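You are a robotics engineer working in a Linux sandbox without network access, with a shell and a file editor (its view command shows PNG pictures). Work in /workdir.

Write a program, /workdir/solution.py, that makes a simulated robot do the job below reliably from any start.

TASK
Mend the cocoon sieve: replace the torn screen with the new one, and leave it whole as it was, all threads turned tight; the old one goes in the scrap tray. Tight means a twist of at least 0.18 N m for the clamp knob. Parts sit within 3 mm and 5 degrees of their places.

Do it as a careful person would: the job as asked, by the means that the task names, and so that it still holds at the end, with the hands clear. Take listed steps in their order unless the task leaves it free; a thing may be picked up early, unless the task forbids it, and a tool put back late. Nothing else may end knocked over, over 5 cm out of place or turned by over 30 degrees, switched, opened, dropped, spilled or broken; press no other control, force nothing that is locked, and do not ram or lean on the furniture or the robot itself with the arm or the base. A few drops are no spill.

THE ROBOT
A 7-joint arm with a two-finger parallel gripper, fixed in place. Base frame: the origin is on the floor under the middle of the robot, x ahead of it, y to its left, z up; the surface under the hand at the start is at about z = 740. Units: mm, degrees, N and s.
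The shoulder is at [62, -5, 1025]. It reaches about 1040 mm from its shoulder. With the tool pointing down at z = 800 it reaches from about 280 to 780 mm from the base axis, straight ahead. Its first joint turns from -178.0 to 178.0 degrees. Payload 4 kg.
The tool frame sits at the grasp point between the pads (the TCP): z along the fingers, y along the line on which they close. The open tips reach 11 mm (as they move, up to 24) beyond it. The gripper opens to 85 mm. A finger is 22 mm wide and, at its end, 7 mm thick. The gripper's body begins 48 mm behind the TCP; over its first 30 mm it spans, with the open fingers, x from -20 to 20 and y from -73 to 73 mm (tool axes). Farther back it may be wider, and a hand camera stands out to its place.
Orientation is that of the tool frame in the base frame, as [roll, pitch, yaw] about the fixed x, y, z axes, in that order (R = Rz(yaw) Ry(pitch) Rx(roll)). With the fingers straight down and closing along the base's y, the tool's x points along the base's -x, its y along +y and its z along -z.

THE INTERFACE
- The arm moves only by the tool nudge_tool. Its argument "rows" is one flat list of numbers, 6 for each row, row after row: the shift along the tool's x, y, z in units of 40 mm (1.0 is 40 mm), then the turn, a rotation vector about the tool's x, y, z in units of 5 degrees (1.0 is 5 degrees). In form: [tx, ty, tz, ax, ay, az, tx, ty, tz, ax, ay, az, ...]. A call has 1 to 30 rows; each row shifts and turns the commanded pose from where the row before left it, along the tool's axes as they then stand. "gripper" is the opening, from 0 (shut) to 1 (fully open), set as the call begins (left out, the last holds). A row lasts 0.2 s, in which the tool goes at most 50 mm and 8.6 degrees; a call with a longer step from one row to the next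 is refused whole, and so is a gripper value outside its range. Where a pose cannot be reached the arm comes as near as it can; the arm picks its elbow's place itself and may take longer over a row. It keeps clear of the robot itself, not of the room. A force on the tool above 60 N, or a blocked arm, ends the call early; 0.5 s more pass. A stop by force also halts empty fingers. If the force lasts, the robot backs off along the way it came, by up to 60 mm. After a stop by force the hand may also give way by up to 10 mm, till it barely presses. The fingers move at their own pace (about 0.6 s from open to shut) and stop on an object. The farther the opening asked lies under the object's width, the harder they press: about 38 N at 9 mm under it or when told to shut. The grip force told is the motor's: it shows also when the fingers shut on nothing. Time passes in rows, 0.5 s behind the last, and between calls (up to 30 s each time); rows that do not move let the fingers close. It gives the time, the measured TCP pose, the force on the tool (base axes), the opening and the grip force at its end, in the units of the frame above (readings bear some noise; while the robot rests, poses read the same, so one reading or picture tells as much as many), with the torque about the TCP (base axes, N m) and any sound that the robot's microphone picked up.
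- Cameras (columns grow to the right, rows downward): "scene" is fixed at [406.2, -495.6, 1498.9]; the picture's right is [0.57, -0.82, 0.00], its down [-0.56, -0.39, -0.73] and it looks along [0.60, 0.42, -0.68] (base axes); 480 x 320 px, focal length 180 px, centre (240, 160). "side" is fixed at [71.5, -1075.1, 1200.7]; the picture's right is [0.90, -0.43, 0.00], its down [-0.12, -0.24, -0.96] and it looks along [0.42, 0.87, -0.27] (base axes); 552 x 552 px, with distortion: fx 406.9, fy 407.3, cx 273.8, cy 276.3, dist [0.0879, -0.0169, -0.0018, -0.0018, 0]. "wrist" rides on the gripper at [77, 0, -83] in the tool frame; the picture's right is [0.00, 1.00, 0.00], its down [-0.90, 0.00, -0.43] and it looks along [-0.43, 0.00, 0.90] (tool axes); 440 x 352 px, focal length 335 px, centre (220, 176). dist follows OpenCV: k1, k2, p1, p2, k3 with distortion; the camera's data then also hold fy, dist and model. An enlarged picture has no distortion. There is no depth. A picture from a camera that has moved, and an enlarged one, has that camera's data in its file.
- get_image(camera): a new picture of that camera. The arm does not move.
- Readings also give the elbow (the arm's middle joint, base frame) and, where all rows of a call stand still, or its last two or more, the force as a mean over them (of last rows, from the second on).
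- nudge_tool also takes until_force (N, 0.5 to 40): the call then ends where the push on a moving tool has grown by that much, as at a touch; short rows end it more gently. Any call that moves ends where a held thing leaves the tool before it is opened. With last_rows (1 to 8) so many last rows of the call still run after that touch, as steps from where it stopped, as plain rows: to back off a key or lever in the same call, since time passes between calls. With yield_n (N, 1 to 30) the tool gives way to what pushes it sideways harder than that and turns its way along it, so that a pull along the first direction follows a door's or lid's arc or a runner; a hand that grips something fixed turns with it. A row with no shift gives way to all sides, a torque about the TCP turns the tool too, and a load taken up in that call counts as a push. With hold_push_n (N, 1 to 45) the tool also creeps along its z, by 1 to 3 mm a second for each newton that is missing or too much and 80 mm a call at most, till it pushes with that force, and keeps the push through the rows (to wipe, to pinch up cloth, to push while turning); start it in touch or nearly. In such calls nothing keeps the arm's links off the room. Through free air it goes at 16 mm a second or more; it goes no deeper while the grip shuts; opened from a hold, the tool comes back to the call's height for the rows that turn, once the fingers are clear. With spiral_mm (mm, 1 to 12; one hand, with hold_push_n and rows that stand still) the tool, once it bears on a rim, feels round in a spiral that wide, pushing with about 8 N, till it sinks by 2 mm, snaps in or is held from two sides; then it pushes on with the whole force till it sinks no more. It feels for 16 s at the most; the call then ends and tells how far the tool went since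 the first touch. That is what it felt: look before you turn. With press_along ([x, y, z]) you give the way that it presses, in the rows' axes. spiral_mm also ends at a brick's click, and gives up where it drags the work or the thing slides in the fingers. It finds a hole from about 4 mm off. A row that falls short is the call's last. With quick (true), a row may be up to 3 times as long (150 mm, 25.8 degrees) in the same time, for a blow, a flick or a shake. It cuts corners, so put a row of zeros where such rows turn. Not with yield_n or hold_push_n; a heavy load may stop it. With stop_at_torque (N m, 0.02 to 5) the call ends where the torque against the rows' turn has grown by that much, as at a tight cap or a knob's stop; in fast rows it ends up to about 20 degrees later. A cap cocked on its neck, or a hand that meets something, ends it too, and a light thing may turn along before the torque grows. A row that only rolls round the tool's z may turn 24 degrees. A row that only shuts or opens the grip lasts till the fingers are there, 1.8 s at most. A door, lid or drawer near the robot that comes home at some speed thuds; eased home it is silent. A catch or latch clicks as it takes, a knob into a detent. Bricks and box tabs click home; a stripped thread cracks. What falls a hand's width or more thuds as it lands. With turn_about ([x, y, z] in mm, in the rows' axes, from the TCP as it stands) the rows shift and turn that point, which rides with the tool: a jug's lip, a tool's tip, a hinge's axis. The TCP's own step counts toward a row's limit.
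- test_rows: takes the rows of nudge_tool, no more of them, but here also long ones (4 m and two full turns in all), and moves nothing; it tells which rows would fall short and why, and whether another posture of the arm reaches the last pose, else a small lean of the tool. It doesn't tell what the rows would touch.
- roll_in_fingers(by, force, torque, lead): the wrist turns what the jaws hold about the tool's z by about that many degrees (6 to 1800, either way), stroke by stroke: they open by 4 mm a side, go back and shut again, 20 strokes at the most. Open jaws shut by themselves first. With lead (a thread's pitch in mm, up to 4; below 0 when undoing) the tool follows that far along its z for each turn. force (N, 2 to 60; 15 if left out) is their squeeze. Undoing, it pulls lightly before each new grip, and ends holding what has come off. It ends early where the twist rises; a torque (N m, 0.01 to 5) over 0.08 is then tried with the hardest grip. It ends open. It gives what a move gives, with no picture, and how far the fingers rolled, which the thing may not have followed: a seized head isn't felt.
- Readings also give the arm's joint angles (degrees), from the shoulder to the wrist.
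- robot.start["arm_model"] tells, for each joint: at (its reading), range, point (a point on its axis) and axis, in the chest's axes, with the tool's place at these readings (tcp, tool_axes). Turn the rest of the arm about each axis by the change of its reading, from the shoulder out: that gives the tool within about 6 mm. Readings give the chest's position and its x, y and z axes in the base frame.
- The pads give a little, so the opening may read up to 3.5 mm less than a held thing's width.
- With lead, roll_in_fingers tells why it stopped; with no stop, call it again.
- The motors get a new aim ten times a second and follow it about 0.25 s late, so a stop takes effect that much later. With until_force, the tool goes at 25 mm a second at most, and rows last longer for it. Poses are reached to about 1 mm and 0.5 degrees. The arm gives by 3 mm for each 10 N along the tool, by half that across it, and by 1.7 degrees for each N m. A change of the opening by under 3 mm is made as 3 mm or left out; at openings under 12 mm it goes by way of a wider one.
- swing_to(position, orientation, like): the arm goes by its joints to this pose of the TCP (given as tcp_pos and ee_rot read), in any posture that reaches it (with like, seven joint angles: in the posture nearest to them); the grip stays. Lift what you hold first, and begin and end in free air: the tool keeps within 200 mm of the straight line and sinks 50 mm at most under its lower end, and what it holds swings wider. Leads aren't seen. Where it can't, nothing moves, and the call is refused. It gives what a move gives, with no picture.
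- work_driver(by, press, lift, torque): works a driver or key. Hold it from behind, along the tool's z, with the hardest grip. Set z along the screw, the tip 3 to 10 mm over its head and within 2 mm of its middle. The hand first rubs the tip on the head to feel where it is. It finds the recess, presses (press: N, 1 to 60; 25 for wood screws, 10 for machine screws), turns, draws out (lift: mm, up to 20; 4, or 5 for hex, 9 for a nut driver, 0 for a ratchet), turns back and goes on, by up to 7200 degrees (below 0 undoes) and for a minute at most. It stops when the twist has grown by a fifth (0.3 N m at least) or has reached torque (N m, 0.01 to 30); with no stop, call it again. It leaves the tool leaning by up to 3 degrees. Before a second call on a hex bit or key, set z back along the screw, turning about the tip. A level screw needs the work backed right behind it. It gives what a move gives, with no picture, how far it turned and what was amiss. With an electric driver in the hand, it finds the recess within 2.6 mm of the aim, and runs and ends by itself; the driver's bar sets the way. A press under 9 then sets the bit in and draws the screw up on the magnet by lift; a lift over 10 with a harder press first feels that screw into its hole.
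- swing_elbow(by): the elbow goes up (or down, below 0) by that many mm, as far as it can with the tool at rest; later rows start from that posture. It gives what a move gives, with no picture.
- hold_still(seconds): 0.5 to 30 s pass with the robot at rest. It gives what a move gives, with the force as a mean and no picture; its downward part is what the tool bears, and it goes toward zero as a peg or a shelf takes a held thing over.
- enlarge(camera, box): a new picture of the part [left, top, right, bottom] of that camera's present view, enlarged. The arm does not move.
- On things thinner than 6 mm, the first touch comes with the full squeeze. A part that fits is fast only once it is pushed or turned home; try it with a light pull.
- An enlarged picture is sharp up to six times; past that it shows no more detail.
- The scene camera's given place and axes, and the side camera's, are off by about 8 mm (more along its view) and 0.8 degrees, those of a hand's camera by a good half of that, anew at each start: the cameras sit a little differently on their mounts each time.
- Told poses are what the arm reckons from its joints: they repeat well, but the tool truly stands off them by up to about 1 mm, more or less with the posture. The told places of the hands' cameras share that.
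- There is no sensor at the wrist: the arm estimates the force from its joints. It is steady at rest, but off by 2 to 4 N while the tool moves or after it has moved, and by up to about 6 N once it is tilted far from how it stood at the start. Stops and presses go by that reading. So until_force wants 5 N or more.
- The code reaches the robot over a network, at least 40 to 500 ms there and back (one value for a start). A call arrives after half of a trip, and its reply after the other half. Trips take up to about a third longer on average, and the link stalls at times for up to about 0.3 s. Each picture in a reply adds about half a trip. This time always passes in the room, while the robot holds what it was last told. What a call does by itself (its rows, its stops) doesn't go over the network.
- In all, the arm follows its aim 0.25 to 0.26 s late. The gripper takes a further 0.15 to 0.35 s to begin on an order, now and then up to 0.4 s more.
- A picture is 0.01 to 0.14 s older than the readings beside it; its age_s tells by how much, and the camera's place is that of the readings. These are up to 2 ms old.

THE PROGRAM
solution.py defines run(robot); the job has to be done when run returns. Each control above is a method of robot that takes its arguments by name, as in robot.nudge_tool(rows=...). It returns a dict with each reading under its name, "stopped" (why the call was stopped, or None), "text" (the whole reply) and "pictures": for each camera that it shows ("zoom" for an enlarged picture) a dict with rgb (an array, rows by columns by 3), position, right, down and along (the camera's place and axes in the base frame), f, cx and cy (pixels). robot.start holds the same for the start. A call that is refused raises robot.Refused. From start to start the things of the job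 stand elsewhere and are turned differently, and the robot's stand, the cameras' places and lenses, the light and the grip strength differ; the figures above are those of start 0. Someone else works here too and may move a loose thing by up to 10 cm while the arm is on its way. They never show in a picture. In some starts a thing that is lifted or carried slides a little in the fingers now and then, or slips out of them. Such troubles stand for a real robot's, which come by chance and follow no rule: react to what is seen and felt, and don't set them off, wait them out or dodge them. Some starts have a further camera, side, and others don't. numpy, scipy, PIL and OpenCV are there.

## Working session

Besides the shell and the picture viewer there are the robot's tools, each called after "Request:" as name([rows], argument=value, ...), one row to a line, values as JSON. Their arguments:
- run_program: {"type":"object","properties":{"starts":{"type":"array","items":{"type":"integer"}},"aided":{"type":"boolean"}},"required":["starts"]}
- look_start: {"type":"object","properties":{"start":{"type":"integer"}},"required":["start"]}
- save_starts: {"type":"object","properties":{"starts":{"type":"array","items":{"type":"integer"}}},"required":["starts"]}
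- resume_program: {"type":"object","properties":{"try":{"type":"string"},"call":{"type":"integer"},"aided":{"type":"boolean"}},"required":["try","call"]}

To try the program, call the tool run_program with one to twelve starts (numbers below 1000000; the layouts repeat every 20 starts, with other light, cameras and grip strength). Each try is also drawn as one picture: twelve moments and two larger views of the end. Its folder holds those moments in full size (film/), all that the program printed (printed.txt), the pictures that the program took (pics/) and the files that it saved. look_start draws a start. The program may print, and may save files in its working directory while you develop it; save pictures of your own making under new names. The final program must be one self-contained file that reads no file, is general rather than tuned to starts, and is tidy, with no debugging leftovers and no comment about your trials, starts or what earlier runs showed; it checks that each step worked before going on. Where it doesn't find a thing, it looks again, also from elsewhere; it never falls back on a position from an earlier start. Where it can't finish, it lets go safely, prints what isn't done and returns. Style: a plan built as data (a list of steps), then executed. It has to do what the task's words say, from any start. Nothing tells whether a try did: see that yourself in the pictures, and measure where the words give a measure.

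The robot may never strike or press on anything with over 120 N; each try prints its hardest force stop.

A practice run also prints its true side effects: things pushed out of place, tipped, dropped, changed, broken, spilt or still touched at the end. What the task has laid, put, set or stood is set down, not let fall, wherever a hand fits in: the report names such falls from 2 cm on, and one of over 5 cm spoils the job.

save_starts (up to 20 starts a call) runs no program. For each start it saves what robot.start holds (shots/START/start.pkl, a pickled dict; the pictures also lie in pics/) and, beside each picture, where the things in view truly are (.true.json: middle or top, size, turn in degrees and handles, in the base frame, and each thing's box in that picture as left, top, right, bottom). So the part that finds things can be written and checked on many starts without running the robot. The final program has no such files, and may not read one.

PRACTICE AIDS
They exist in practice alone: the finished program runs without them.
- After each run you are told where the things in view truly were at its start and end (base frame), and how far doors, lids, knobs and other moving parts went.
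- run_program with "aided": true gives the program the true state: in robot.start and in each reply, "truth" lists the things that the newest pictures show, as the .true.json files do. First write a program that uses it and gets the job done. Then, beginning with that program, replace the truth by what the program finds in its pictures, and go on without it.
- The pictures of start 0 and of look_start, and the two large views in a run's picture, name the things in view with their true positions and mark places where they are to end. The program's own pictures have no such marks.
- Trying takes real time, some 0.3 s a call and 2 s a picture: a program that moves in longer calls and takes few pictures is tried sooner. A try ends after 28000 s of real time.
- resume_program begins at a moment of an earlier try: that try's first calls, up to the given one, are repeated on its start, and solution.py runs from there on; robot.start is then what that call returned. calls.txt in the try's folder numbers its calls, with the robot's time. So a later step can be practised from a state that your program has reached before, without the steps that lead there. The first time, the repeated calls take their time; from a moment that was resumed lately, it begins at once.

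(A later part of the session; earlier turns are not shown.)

Request:
run_program(starts=[162,144,145,146,148,149,150,156,158,191,167,152], aided=false)

```text
start 162: the program ran to its end; ended at 1565 s after 442 calls; force stops 0; side effects: none; picture: runs/073_start162/film.png
truly, at the start (base frame, mm): sieve pan middle [543.0, -275.0, 809.0], turned -164.0 degrees; new screen middle [745.0, -567.0, 751.0], turned -98.0 degrees; green screen middle [543.0, -275.0, 817.0], turned -164.0 degrees; yellow screen middle [543.0, -275.0, 839.0], turned -164.0 degrees; clamp frame middle [543.0, -275.0, 858.0], turned -164.0 degrees; clamp knob middle [632.0, -249.0, 873.0], turned -164.0 degrees; clamp knob middle [453.0, -300.0, 873.0], turned -164.0 degrees; torn screen middle [543.0, -275.0, 795.0], turned -164.0 degrees; scrap tray top [653.0, 71.0, 744.0], turned -108.0 degrees; scrap tray middle [653.0, 71.0, 757.0], turned -108.0 degrees
truly, at the end (base frame, mm): sieve pan middle [543.0, -274.0, 809.0], turned -164.0 degrees; new screen middle [544.0, -274.0, 795.0], turned -164.0 degrees; green screen middle [544.0, -274.0, 817.0], turned -164.0 degrees; yellow screen middle [543.0, -275.0, 839.0], turned -164.0 degrees; clamp frame middle [542.0, -275.0, 858.0], turned -164.0 degrees; clamp knob middle [632.0, -249.0, 873.0], turned -11.0 degrees; clamp knob middle [453.0, -300.0, 873.0], turned -88.0 degrees; torn screen middle [654.0, 70.0, 755.0], turned -107.0 degrees; scrap tray top [653.0, 71.0, 744.0], turned -108.0 degrees
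Trouble: the new screen has slid in the fingers.
The sieve is mended.

start 144: the program ran to its end; ended at 1478 s after 386 calls; force stops 0; side effects: none; picture: runs/073_start144/film.png
truly, at the start (base frame, mm): sieve pan middle [552.0, 131.0, 809.0], turned 170.0 degrees; new screen middle [739.0, -338.0, 751.0], turned -103.0 degrees; green screen middle [552.0, 131.0, 817.0], turned 170.0 degrees; yellow screen middle [552.0, 131.0, 839.0], turned 170.0 degrees; clamp frame middle [552.0, 131.0, 858.0], turned 170.0 degrees; clamp knob middle [644.0, 116.0, 873.0], turned 170.0 degrees; clamp knob middle [461.0, 147.0, 873.0], turned 170.0 degrees; torn screen middle [552.0, 131.0, 795.0], turned 170.0 degrees; scrap tray top [782.0, 130.0, 744.0], turned -90.0 degrees
truly, at the end (base frame, mm): sieve pan middle [553.0, 131.0, 809.0], turned 170.0 degrees; new screen middle [552.0, 131.0, 795.0], turned 170.0 degrees; green screen middle [554.0, 131.0, 817.0], turned 170.0 degrees; yellow screen middle [554.0, 131.0, 839.0], turned 170.0 degrees; clamp frame middle [552.0, 132.0, 858.0], turned 170.0 degrees; clamp knob middle [645.0, 115.0, 873.0], turned 137.0 degrees; clamp knob middle [461.0, 147.0, 873.0], turned -166.0 degrees; torn screen middle [780.0, 131.0, 755.0], turned 90.0 degrees; scrap tray top [782.0, 130.0, 744.0], turned -90.0 degrees; scrap tray middle [782.0, 130.0, 757.0], turned -90.0 degrees
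The sieve is mended.

start 145: the program ran to its end; ended at 1598 s after 458 calls; force stops 0; side effects: none; picture: runs/073_start145/film.png
truly, at the start (base frame, mm): sieve pan middle [460.0, -119.0, 809.0], turned -172.0 degrees; new screen middle [693.0, -477.0, 751.0], turned -91.0 degrees; green screen middle [460.0, -119.0, 817.0], turned -172.0 degrees; yellow screen middle [460.0, -119.0, 839.0], turned -172.0 degrees; clamp frame middle [460.0, -119.0, 858.0], turned -172.0 degrees; clamp knob middle [552.0, -107.0, 873.0], turned -172.0 degrees; clamp knob middle [368.0, -132.0, 873.0], turned -172.0 degrees; torn screen middle [460.0, -119.0, 795.0], turned -172.0 degrees; scrap tray top [683.0, -14.0, 744.0], turned -89.0 degrees
truly, at the end (base frame, mm): sieve pan middle [462.0, -118.0, 809.0], turned -171.0 degrees; new screen middle [461.0, -118.0, 795.0], turned -171.0 degrees; green screen middle [463.0, -118.0, 817.0], turned -171.0 degrees; yellow screen middle [462.0, -118.0, 839.0], turned -171.0 degrees; clamp frame middle [461.0, -118.0, 858.0], turned -171.0 degrees; clamp knob middle [554.0, -103.0, 873.0], turned -27.0 degrees; clamp knob middle [370.0, -133.0, 873.0], turned 133.0 degrees; torn screen middle [684.0, -13.0, 755.0], turned -89.0 degrees; scrap tray top [683.0, -14.0, 744.0], turned -89.0 degrees; scrap tray middle [683.0, -14.0, 757.0], turned -89.0 degrees
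The sieve is mended.

start 146: the program ran to its end; ended at 1533 s after 408 calls; force stops 0; side effects: none; picture: runs/073_start146/film.png
truly, at the start (base frame, mm): sieve pan middle [494.0, -147.0, 809.0], turned -147.0 degrees; new screen middle [768.0, -472.0, 751.0], turned -91.0 degrees; green screen middle [494.0, -147.0, 817.0], turned -147.0 degrees; yellow screen middle [494.0, -147.0, 839.0], turned -147.0 degrees; clamp frame middle [494.0, -147.0, 858.0], turned -147.0 degrees; clamp knob middle [572.0, -97.0, 873.0], turned -147.0 degrees; clamp knob middle [415.0, -198.0, 873.0], turned -147.0 degrees; torn screen middle [494.0, -147.0, 795.0], turned -147.0 degrees; scrap tray top [755.0, 32.0, 744.0], turned -105.0 degrees
truly, at the end (base frame, mm): sieve pan middle [495.0, -148.0, 809.0], turned -147.0 degrees; new screen middle [495.0, -148.0, 795.0], turned -147.0 degrees; green screen middle [495.0, -148.0, 817.0], turned -147.0 degrees; yellow screen middle [496.0, -148.0, 839.0], turned -147.0 degrees; clamp frame middle [494.0, -148.0, 858.0], turned -147.0 degrees; clamp knob middle [573.0, -98.0, 873.0], turned 168.0 degrees; clamp knob middle [417.0, -198.0, 873.0], turned -12.0 degrees; torn screen middle [755.0, 31.0, 755.0], turned -105.0 degrees; scrap tray top [755.0, 32.0, 744.0], turned -105.0 degrees
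The sieve is mended.

start 148: the program ran to its end; ended at 1606 s after 393 calls; force stops 0; side effects: none; picture: runs/073_start148/film.png
truly, at the start (base frame, mm): sieve pan middle [495.0, -49.0, 809.0], turned 167.0 degrees; new screen middle [741.0, -483.0, 751.0], turned -90.0 degrees; green screen middle [495.0, -49.0, 817.0], turned 167.0 degrees; yellow screen middle [495.0, -49.0, 839.0], turned 167.0 degrees; clamp frame middle [495.0, -49.0, 858.0], turned 167.0 degrees; clamp knob middle [586.0, -70.0, 873.0], turned 167.0 degrees; clamp knob middle [404.0, -28.0, 873.0], turned 167.0 degrees; torn screen middle [495.0, -49.0, 795.0], turned 167.0 degrees; scrap tray top [745.0, -84.0, 744.0], turned -102.0 degrees; scrap tray middle [745.0, -84.0, 757.0], turned -102.0 degrees
truly, at the end (base frame, mm): sieve pan middle [495.0, -49.0, 809.0], turned 167.0 degrees; new screen middle [494.0, -50.0, 795.0], turned 167.0 degrees; green screen middle [495.0, -50.0, 817.0], turned 167.0 degrees; yellow screen middle [495.0, -50.0, 839.0], turned 167.0 degrees; clamp frame middle [494.0, -49.0, 858.0], turned 167.0 degrees; clamp knob middle [585.0, -70.0, 873.0], turned -127.0 degrees; clamp knob middle [404.0, -28.0, 873.0], turned -25.0 degrees; torn screen middle [747.0, -86.0, 755.0], turned -102.0 degrees; scrap tray top [745.0, -84.0, 744.0], turned -102.0 degrees; scrap tray middle [745.0, -84.0, 757.0], turned -102.0 degrees
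The sieve is mended.

start 149: the program ran to its end; ended at 1635 s after 444 calls; force stops 0; side effects: none; picture: runs/073_start149/film.png
truly, at the start (base frame, mm): sieve pan middle [438.0, 37.0, 809.0], turned -144.0 degrees; new screen middle [724.0, -408.0, 751.0], turned -93.0 degrees; green screen middle [438.0, 37.0, 817.0], turned -144.0 degrees; yellow screen middle [438.0, 37.0, 839.0], turned -144.0 degrees; clamp frame middle [438.0, 37.0, 858.0], turned -144.0 degrees; clamp knob middle [513.0, 92.0, 873.0], turned -144.0 degrees; clamp knob middle [363.0, -18.0, 873.0], turned -144.0 degrees; torn screen middle [438.0, 37.0, 795.0], turned -144.0 degrees; scrap tray top [710.0, 148.0, 744.0], turned -86.0 degrees; scrap tray middle [710.0, 148.0, 757.0], turned -86.0 degrees
truly, at the end (base frame, mm): sieve pan middle [437.0, 38.0, 809.0], turned -143.0 degrees; new screen middle [438.0, 38.0, 795.0], turned -142.0 degrees; green screen middle [437.0, 37.0, 817.0], turned -143.0 degrees; yellow screen middle [438.0, 38.0, 839.0], turned -143.0 degrees; clamp frame middle [437.0, 37.0, 858.0], turned -143.0 degrees; clamp knob middle [511.0, 94.0, 873.0], turned -29.0 degrees; clamp knob middle [363.0, -19.0, 873.0], turned 163.0 degrees; torn screen middle [710.0, 148.0, 755.0], turned -86.0 degrees; scrap tray top [710.0, 148.0, 744.0], turned -86.0 degrees
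The sieve is mended.

start 150: the program ran to its end; ended at 1618 s after 395 calls; force stops 0; side effects: none; picture: runs/073_start150/film.png
truly, at the start (base frame, mm): sieve pan middle [544.0, -287.0, 809.0], turned 135.0 degrees; new screen middle [625.0, -535.0, 751.0], turned -85.0 degrees; green screen middle [544.0, -287.0, 817.0], turned 135.0 degrees; yellow screen middle [544.0, -287.0, 839.0], turned 135.0 degrees; clamp frame middle [544.0, -287.0, 858.0], turned 135.0 degrees; clamp knob middle [609.0, -353.0, 873.0], turned 135.0 degrees; clamp knob middle [478.0, -221.0, 873.0], turned 135.0 degrees; torn screen middle [544.0, -287.0, 795.0], turned 135.0 degrees; scrap tray top [618.0, 53.0, 744.0], turned -100.0 degrees; scrap tray middle [618.0, 53.0, 757.0], turned -100.0 degrees
truly, at the end (base frame, mm): sieve pan middle [544.0, -287.0, 809.0], turned 135.0 degrees; new screen middle [544.0, -287.0, 795.0], turned 135.0 degrees; green screen middle [543.0, -287.0, 817.0], turned 135.0 degrees; yellow screen middle [544.0, -287.0, 839.0], turned 135.0 degrees; clamp frame middle [543.0, -287.0, 858.0], turned 135.0 degrees; clamp knob middle [609.0, -353.0, 873.0], turned -69.0 degrees; clamp knob middle [478.0, -221.0, 873.0], turned -95.0 degrees; torn screen middle [618.0, 53.0, 755.0], turned -100.0 degrees; scrap tray top [618.0, 53.0, 744.0], turned -100.0 degrees; scrap tray middle [618.0, 53.0, 757.0], turned -100.0 degrees; aerator leaflet middle [889.0, -65.0, 873.0], turned -90.0 degrees
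The sieve is mended.

start 156: the program ran to its end; ended at 1700 s after 489 calls; force stops 0; side effects: none; picture: runs/073_start156/film.png
truly, at the start (base frame, mm): sieve pan middle [664.0, -136.0, 809.0], turned 166.0 degrees; new screen middle [757.0, -390.0, 751.0], turned -83.0 degrees; green screen middle [664.0, -136.0, 817.0], turned 166.0 degrees; yellow screen middle [664.0, -136.0, 839.0], turned 166.0 degrees; clamp frame middle [664.0, -136.0, 858.0], turned 166.0 degrees; clamp knob middle [754.0, -158.0, 873.0], turned 166.0 degrees; clamp knob middle [574.0, -114.0, 873.0], turned 166.0 degrees; torn screen middle [664.0, -136.0, 795.0], turned 166.0 degrees; scrap tray top [712.0, 170.0, 744.0], turned -103.0 degrees
truly, at the end (base frame, mm): sieve pan middle [665.0, -136.0, 809.0], turned 166.0 degrees; new screen middle [665.0, -136.0, 795.0], turned 166.0 degrees; green screen middle [665.0, -136.0, 817.0], turned 166.0 degrees; yellow screen middle [665.0, -136.0, 839.0], turned 166.0 degrees; clamp frame middle [664.0, -135.0, 858.0], turned 166.0 degrees; clamp knob middle [755.0, -157.0, 873.0], turned -75.0 degrees; clamp knob middle [575.0, -114.0, 873.0], turned -119.0 degrees; torn screen middle [713.0, 171.0, 755.0], turned -103.0 degrees; scrap tray top [712.0, 170.0, 744.0], turned -103.0 degrees; scrap tray middle [712.0, 170.0, 757.0], turned -103.0 degrees
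Trouble: the fingers missed the green screen.
The sieve is mended.

start 158: the program ran to its end; ended at 1665 s after 453 calls; force stops 0; side effects: none; picture: runs/073_start158/film.png
truly, at the start (base frame, mm): sieve pan middle [386.0, -256.0, 809.0], turned -128.0 degrees; new screen middle [718.0, -476.0, 751.0], turned -83.0 degrees; green screen middle [386.0, -256.0, 817.0], turned -128.0 degrees; yellow screen middle [386.0, -256.0, 839.0], turned -128.0 degrees; clamp frame middle [386.0, -256.0, 858.0], turned -128.0 degrees; clamp knob middle [443.0, -182.0, 873.0], turned -128.0 degrees; clamp knob middle [329.0, -330.0, 873.0], turned -128.0 degrees; torn screen middle [386.0, -256.0, 795.0], turned -128.0 degrees; scrap tray top [686.0, 3.0, 744.0], turned -106.0 degrees
truly, at the end (base frame, mm): sieve pan middle [386.0, -256.0, 809.0], turned -128.0 degrees; new screen middle [386.0, -257.0, 795.0], turned -128.0 degrees; green screen middle [386.0, -256.0, 817.0], turned -128.0 degrees; yellow screen middle [387.0, -256.0, 839.0], turned -128.0 degrees; clamp frame middle [386.0, -257.0, 858.0], turned -128.0 degrees; clamp knob middle [443.0, -182.0, 873.0], turned -27.0 degrees; clamp knob middle [329.0, -330.0, 873.0], turned 130.0 degrees; torn screen middle [686.0, 4.0, 755.0], turned -106.0 degrees; scrap tray top [686.0, 3.0, 744.0], turned -106.0 degrees; scrap tray middle [686.0, 3.0, 757.0], turned -106.0 degrees
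Trouble: the second clamp knob has slid in the fingers.
The sieve is mended.

start 191: the program ran to its end; ended at 2076 s after 620 calls; force stops 0; side effects: none; picture: runs/073_start191/film.png
truly, at the start (base frame, mm): sieve pan middle [690.0, -298.0, 809.0], turned 177.0 degrees; new screen middle [846.0, -588.0, 751.0], turned -98.0 degrees; green screen middle [690.0, -298.0, 817.0], turned 177.0 degrees; yellow screen middle [690.0, -298.0, 839.0], turned 177.0 degrees; clamp frame middle [690.0, -298.0, 858.0], turned 177.0 degrees; clamp knob middle [783.0, -303.0, 873.0], turned 177.0 degrees; clamp knob middle [597.0, -292.0, 873.0], turned 177.0 degrees; torn screen middle [690.0, -298.0, 795.0], turned 177.0 degrees; scrap tray top [740.0, -1.0, 744.0], turned -111.0 degrees
truly, at the end (base frame, mm): sieve pan middle [692.0, -298.0, 809.0], turned 178.0 degrees; new screen middle [692.0, -298.0, 795.0], turned 178.0 degrees; green screen middle [692.0, -298.0, 817.0], turned 178.0 degrees; yellow screen middle [693.0, -298.0, 839.0], turned 178.0 degrees; clamp frame middle [691.0, -297.0, 858.0], turned 178.0 degrees; clamp knob middle [785.0, -301.0, 873.0], turned -69.0 degrees; clamp knob middle [599.0, -294.0, 873.0], turned -73.0 degrees; torn screen middle [739.0, -1.0, 755.0], turned -111.0 degrees; scrap tray top [740.0, -1.0, 744.0], turned -111.0 degrees; scrap tray middle [740.0, -1.0, 757.0], turned -111.0 degrees
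Trouble: the arm was stopped (stopped in row 5: the held thing left the tool; the commanded pose is now the measured one).
Trouble: the yellow screen does not lift.
Trouble: the yellow screen has slid in the fingers.
Trouble: the yellow screen has slid in the fingers.
The sieve is mended.

start 167: the program ran to its end; ended at 1766 s after 526 calls; force stops 0; side effects: none; picture: runs/073_start167/film.png
truly, at the start (base frame, mm): sieve pan middle [563.0, 51.0, 809.0], turned -171.0 degrees; new screen middle [814.0, -463.0, 751.0], turned -97.0 degrees; green screen middle [563.0, 51.0, 817.0], turned -171.0 degrees; yellow screen middle [563.0, 51.0, 839.0], turned -171.0 degrees; clamp frame middle [563.0, 51.0, 858.0], turned -171.0 degrees; clamp knob middle [655.0, 66.0, 873.0], turned -171.0 degrees; clamp knob middle [471.0, 37.0, 873.0], turned -171.0 degrees; torn screen middle [563.0, 51.0, 795.0], turned -171.0 degrees; scrap tray top [800.0, 102.0, 744.0], turned -86.0 degrees
truly, at the end (base frame, mm): sieve pan middle [562.0, 51.0, 809.0], turned -171.0 degrees; new screen middle [563.0, 51.0, 795.0], turned -170.0 degrees; green screen middle [562.0, 51.0, 817.0], turned -170.0 degrees; yellow screen middle [562.0, 51.0, 839.0], turned -171.0 degrees; clamp frame middle [562.0, 51.0, 858.0], turned -171.0 degrees; clamp knob middle [654.0, 66.0, 873.0], turned 155.0 degrees; clamp knob middle [471.0, 36.0, 873.0], turned -25.0 degrees; torn screen middle [798.0, 101.0, 755.0], turned -86.0 degrees; scrap tray top [800.0, 102.0, 744.0], turned -86.0 degrees; scrap tray middle [800.0, 102.0, 757.0], turned -86.0 degrees
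Trouble: the new screen has slid in the fingers.
Trouble: the yellow screen sticks on the studs.
Trouble: the clamp frame has slid in the fingers.
The sieve is mended.

start 152: the program ran to its end; ended at 1710 s after 468 calls; force stops 0; side effects: none; picture: runs/073_start152/film.png
truly, at the start (base frame, mm): sieve pan middle [366.0, -66.0, 809.0], turned -129.0 degrees; new screen middle [706.0, -408.0, 751.0], turned -91.0 degrees; green screen middle [366.0, -66.0, 817.0], turned -129.0 degrees; yellow screen middle [366.0, -66.0, 839.0], turned -129.0 degrees; clamp frame middle [366.0, -66.0, 858.0], turned -129.0 degrees; clamp knob middle [424.0, 7.0, 873.0], turned -129.0 degrees; clamp knob middle [307.0, -138.0, 873.0], turned -129.0 degrees; torn screen middle [366.0, -66.0, 795.0], turned -129.0 degrees; scrap tray top [645.0, -67.0, 744.0], turned -64.0 degrees; scrap tray middle [645.0, -67.0, 757.0], turned -64.0 degrees
truly, at the end (base frame, mm): sieve pan middle [366.0, -66.0, 809.0], turned -128.0 degrees; new screen middle [365.0, -66.0, 795.0], turned -129.0 degrees; green screen middle [366.0, -66.0, 817.0], turned -129.0 degrees; yellow screen middle [366.0, -65.0, 839.0], turned -129.0 degrees; clamp frame middle [365.0, -66.0, 858.0], turned -128.0 degrees; clamp knob middle [423.0, 7.0, 873.0], turned 165.0 degrees; clamp knob middle [308.0, -139.0, 873.0], turned 177.0 degrees; torn screen middle [644.0, -67.0, 755.0], turned 116.0 degrees; scrap tray top [645.0, -67.0, 744.0], turned -64.0 degrees
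Trouble: the fingers missed the second clamp knob.
The sieve is mended.
```

View /workdir/runs/073_start191/film.png

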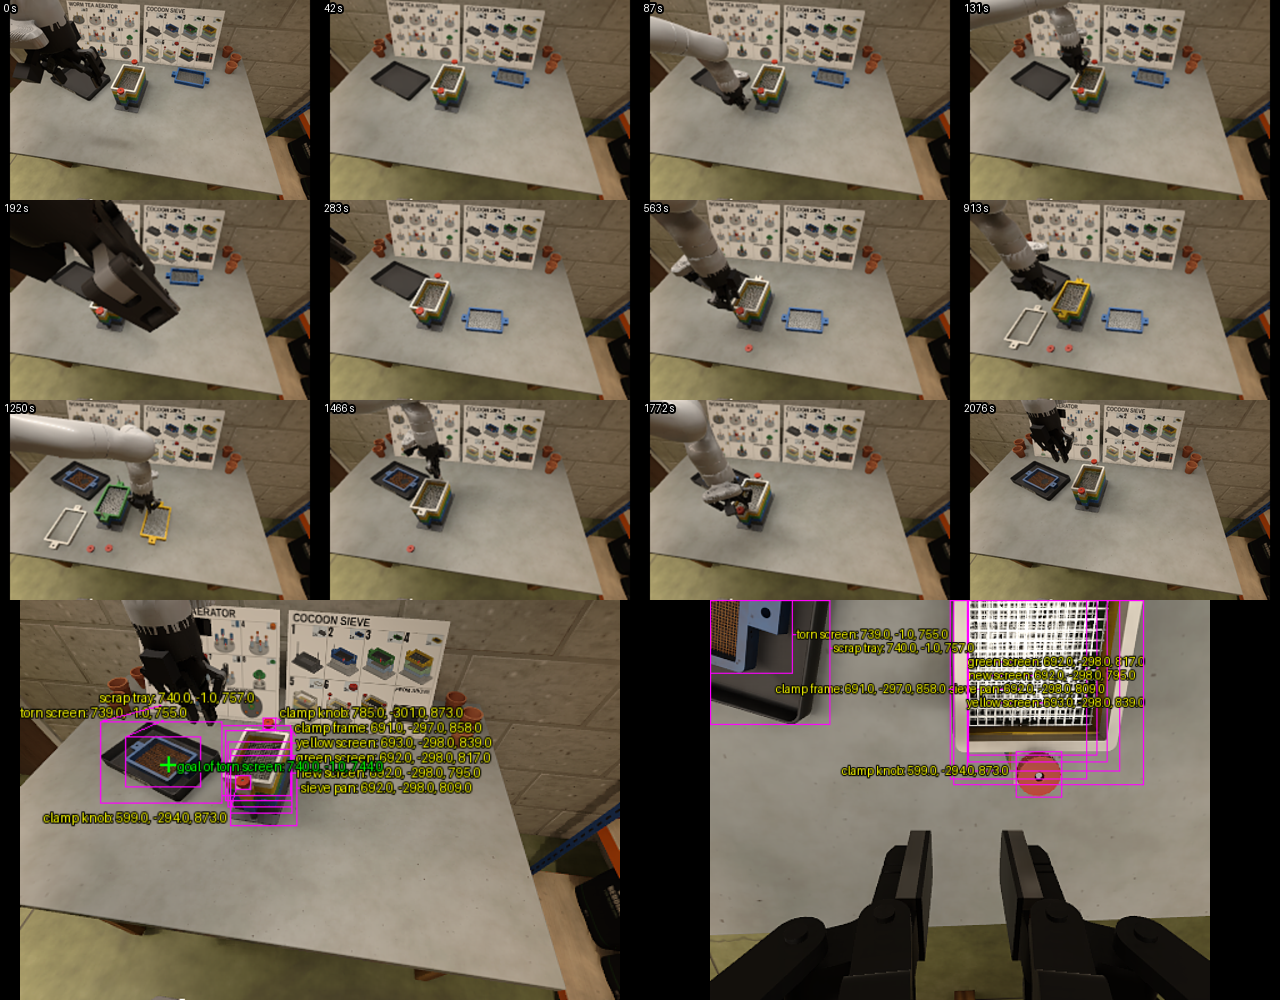

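```bash
cd /workdir && cmp solution.py final_c.py && cmp solution.py runs/073_start191/solution.py && cmp solution.py runs/072_start132/solution.py && echo same; grep -c "open(\|pickle\|truth" solution.py; grep -h Trouble runs/07[23]_*/printed.txt | sed 's/the \(first\|second\) clamp knob/X/; s/the [a-z]* \(screen\|frame\)/X/' | cut -c1-90 | sort | uniq -c; echo tries with trouble: $(grep -l Trouble runs/07[23]_*/printed.txt | wc -l); grep -v "nudge_tool$\|get_image$" runs/073_start191/calls.txt | head -40
```

```text
same
0
      1 Trouble: X does not go onto its stud.
      6 Trouble: X does not lift.
      8 Trouble: X has slid in the fingers.
      1 Trouble: X sticks on the studs.
      1 Trouble: the arm was stopped (stopped in row 5: the held thing left the tool; the commande
      1 Trouble: the fingers met something on the way to X.
      4 Trouble: the fingers missed X.
tries with trouble: 14
2 8.8 s swing_to
77 177.7 s swing_to
126 283.1 s swing_to
134 361.4 s roll_in_fingers
136 433.1 s roll_in_fingers
138 504.9 s roll_in_fingers
143 530.8 s roll_in_fingers
161 636.6 s roll_in_fingers
163 708.1 s roll_in_fingers
165 779.4 s roll_in_fingers
170 806.3 s roll_in_fingers
204 878.0 s swing_to
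336 1189.0 s swing_to
371 1259.4 s swing_to
466 1529.8 s roll_in_fingers
468 1590.3 s roll_in_fingers
470 1667.7 s roll_in_fingers
497 1771.6 s roll_in_fingers
499 1832.2 s roll_in_fingers
501 1900.5 s roll_in_fingers
```

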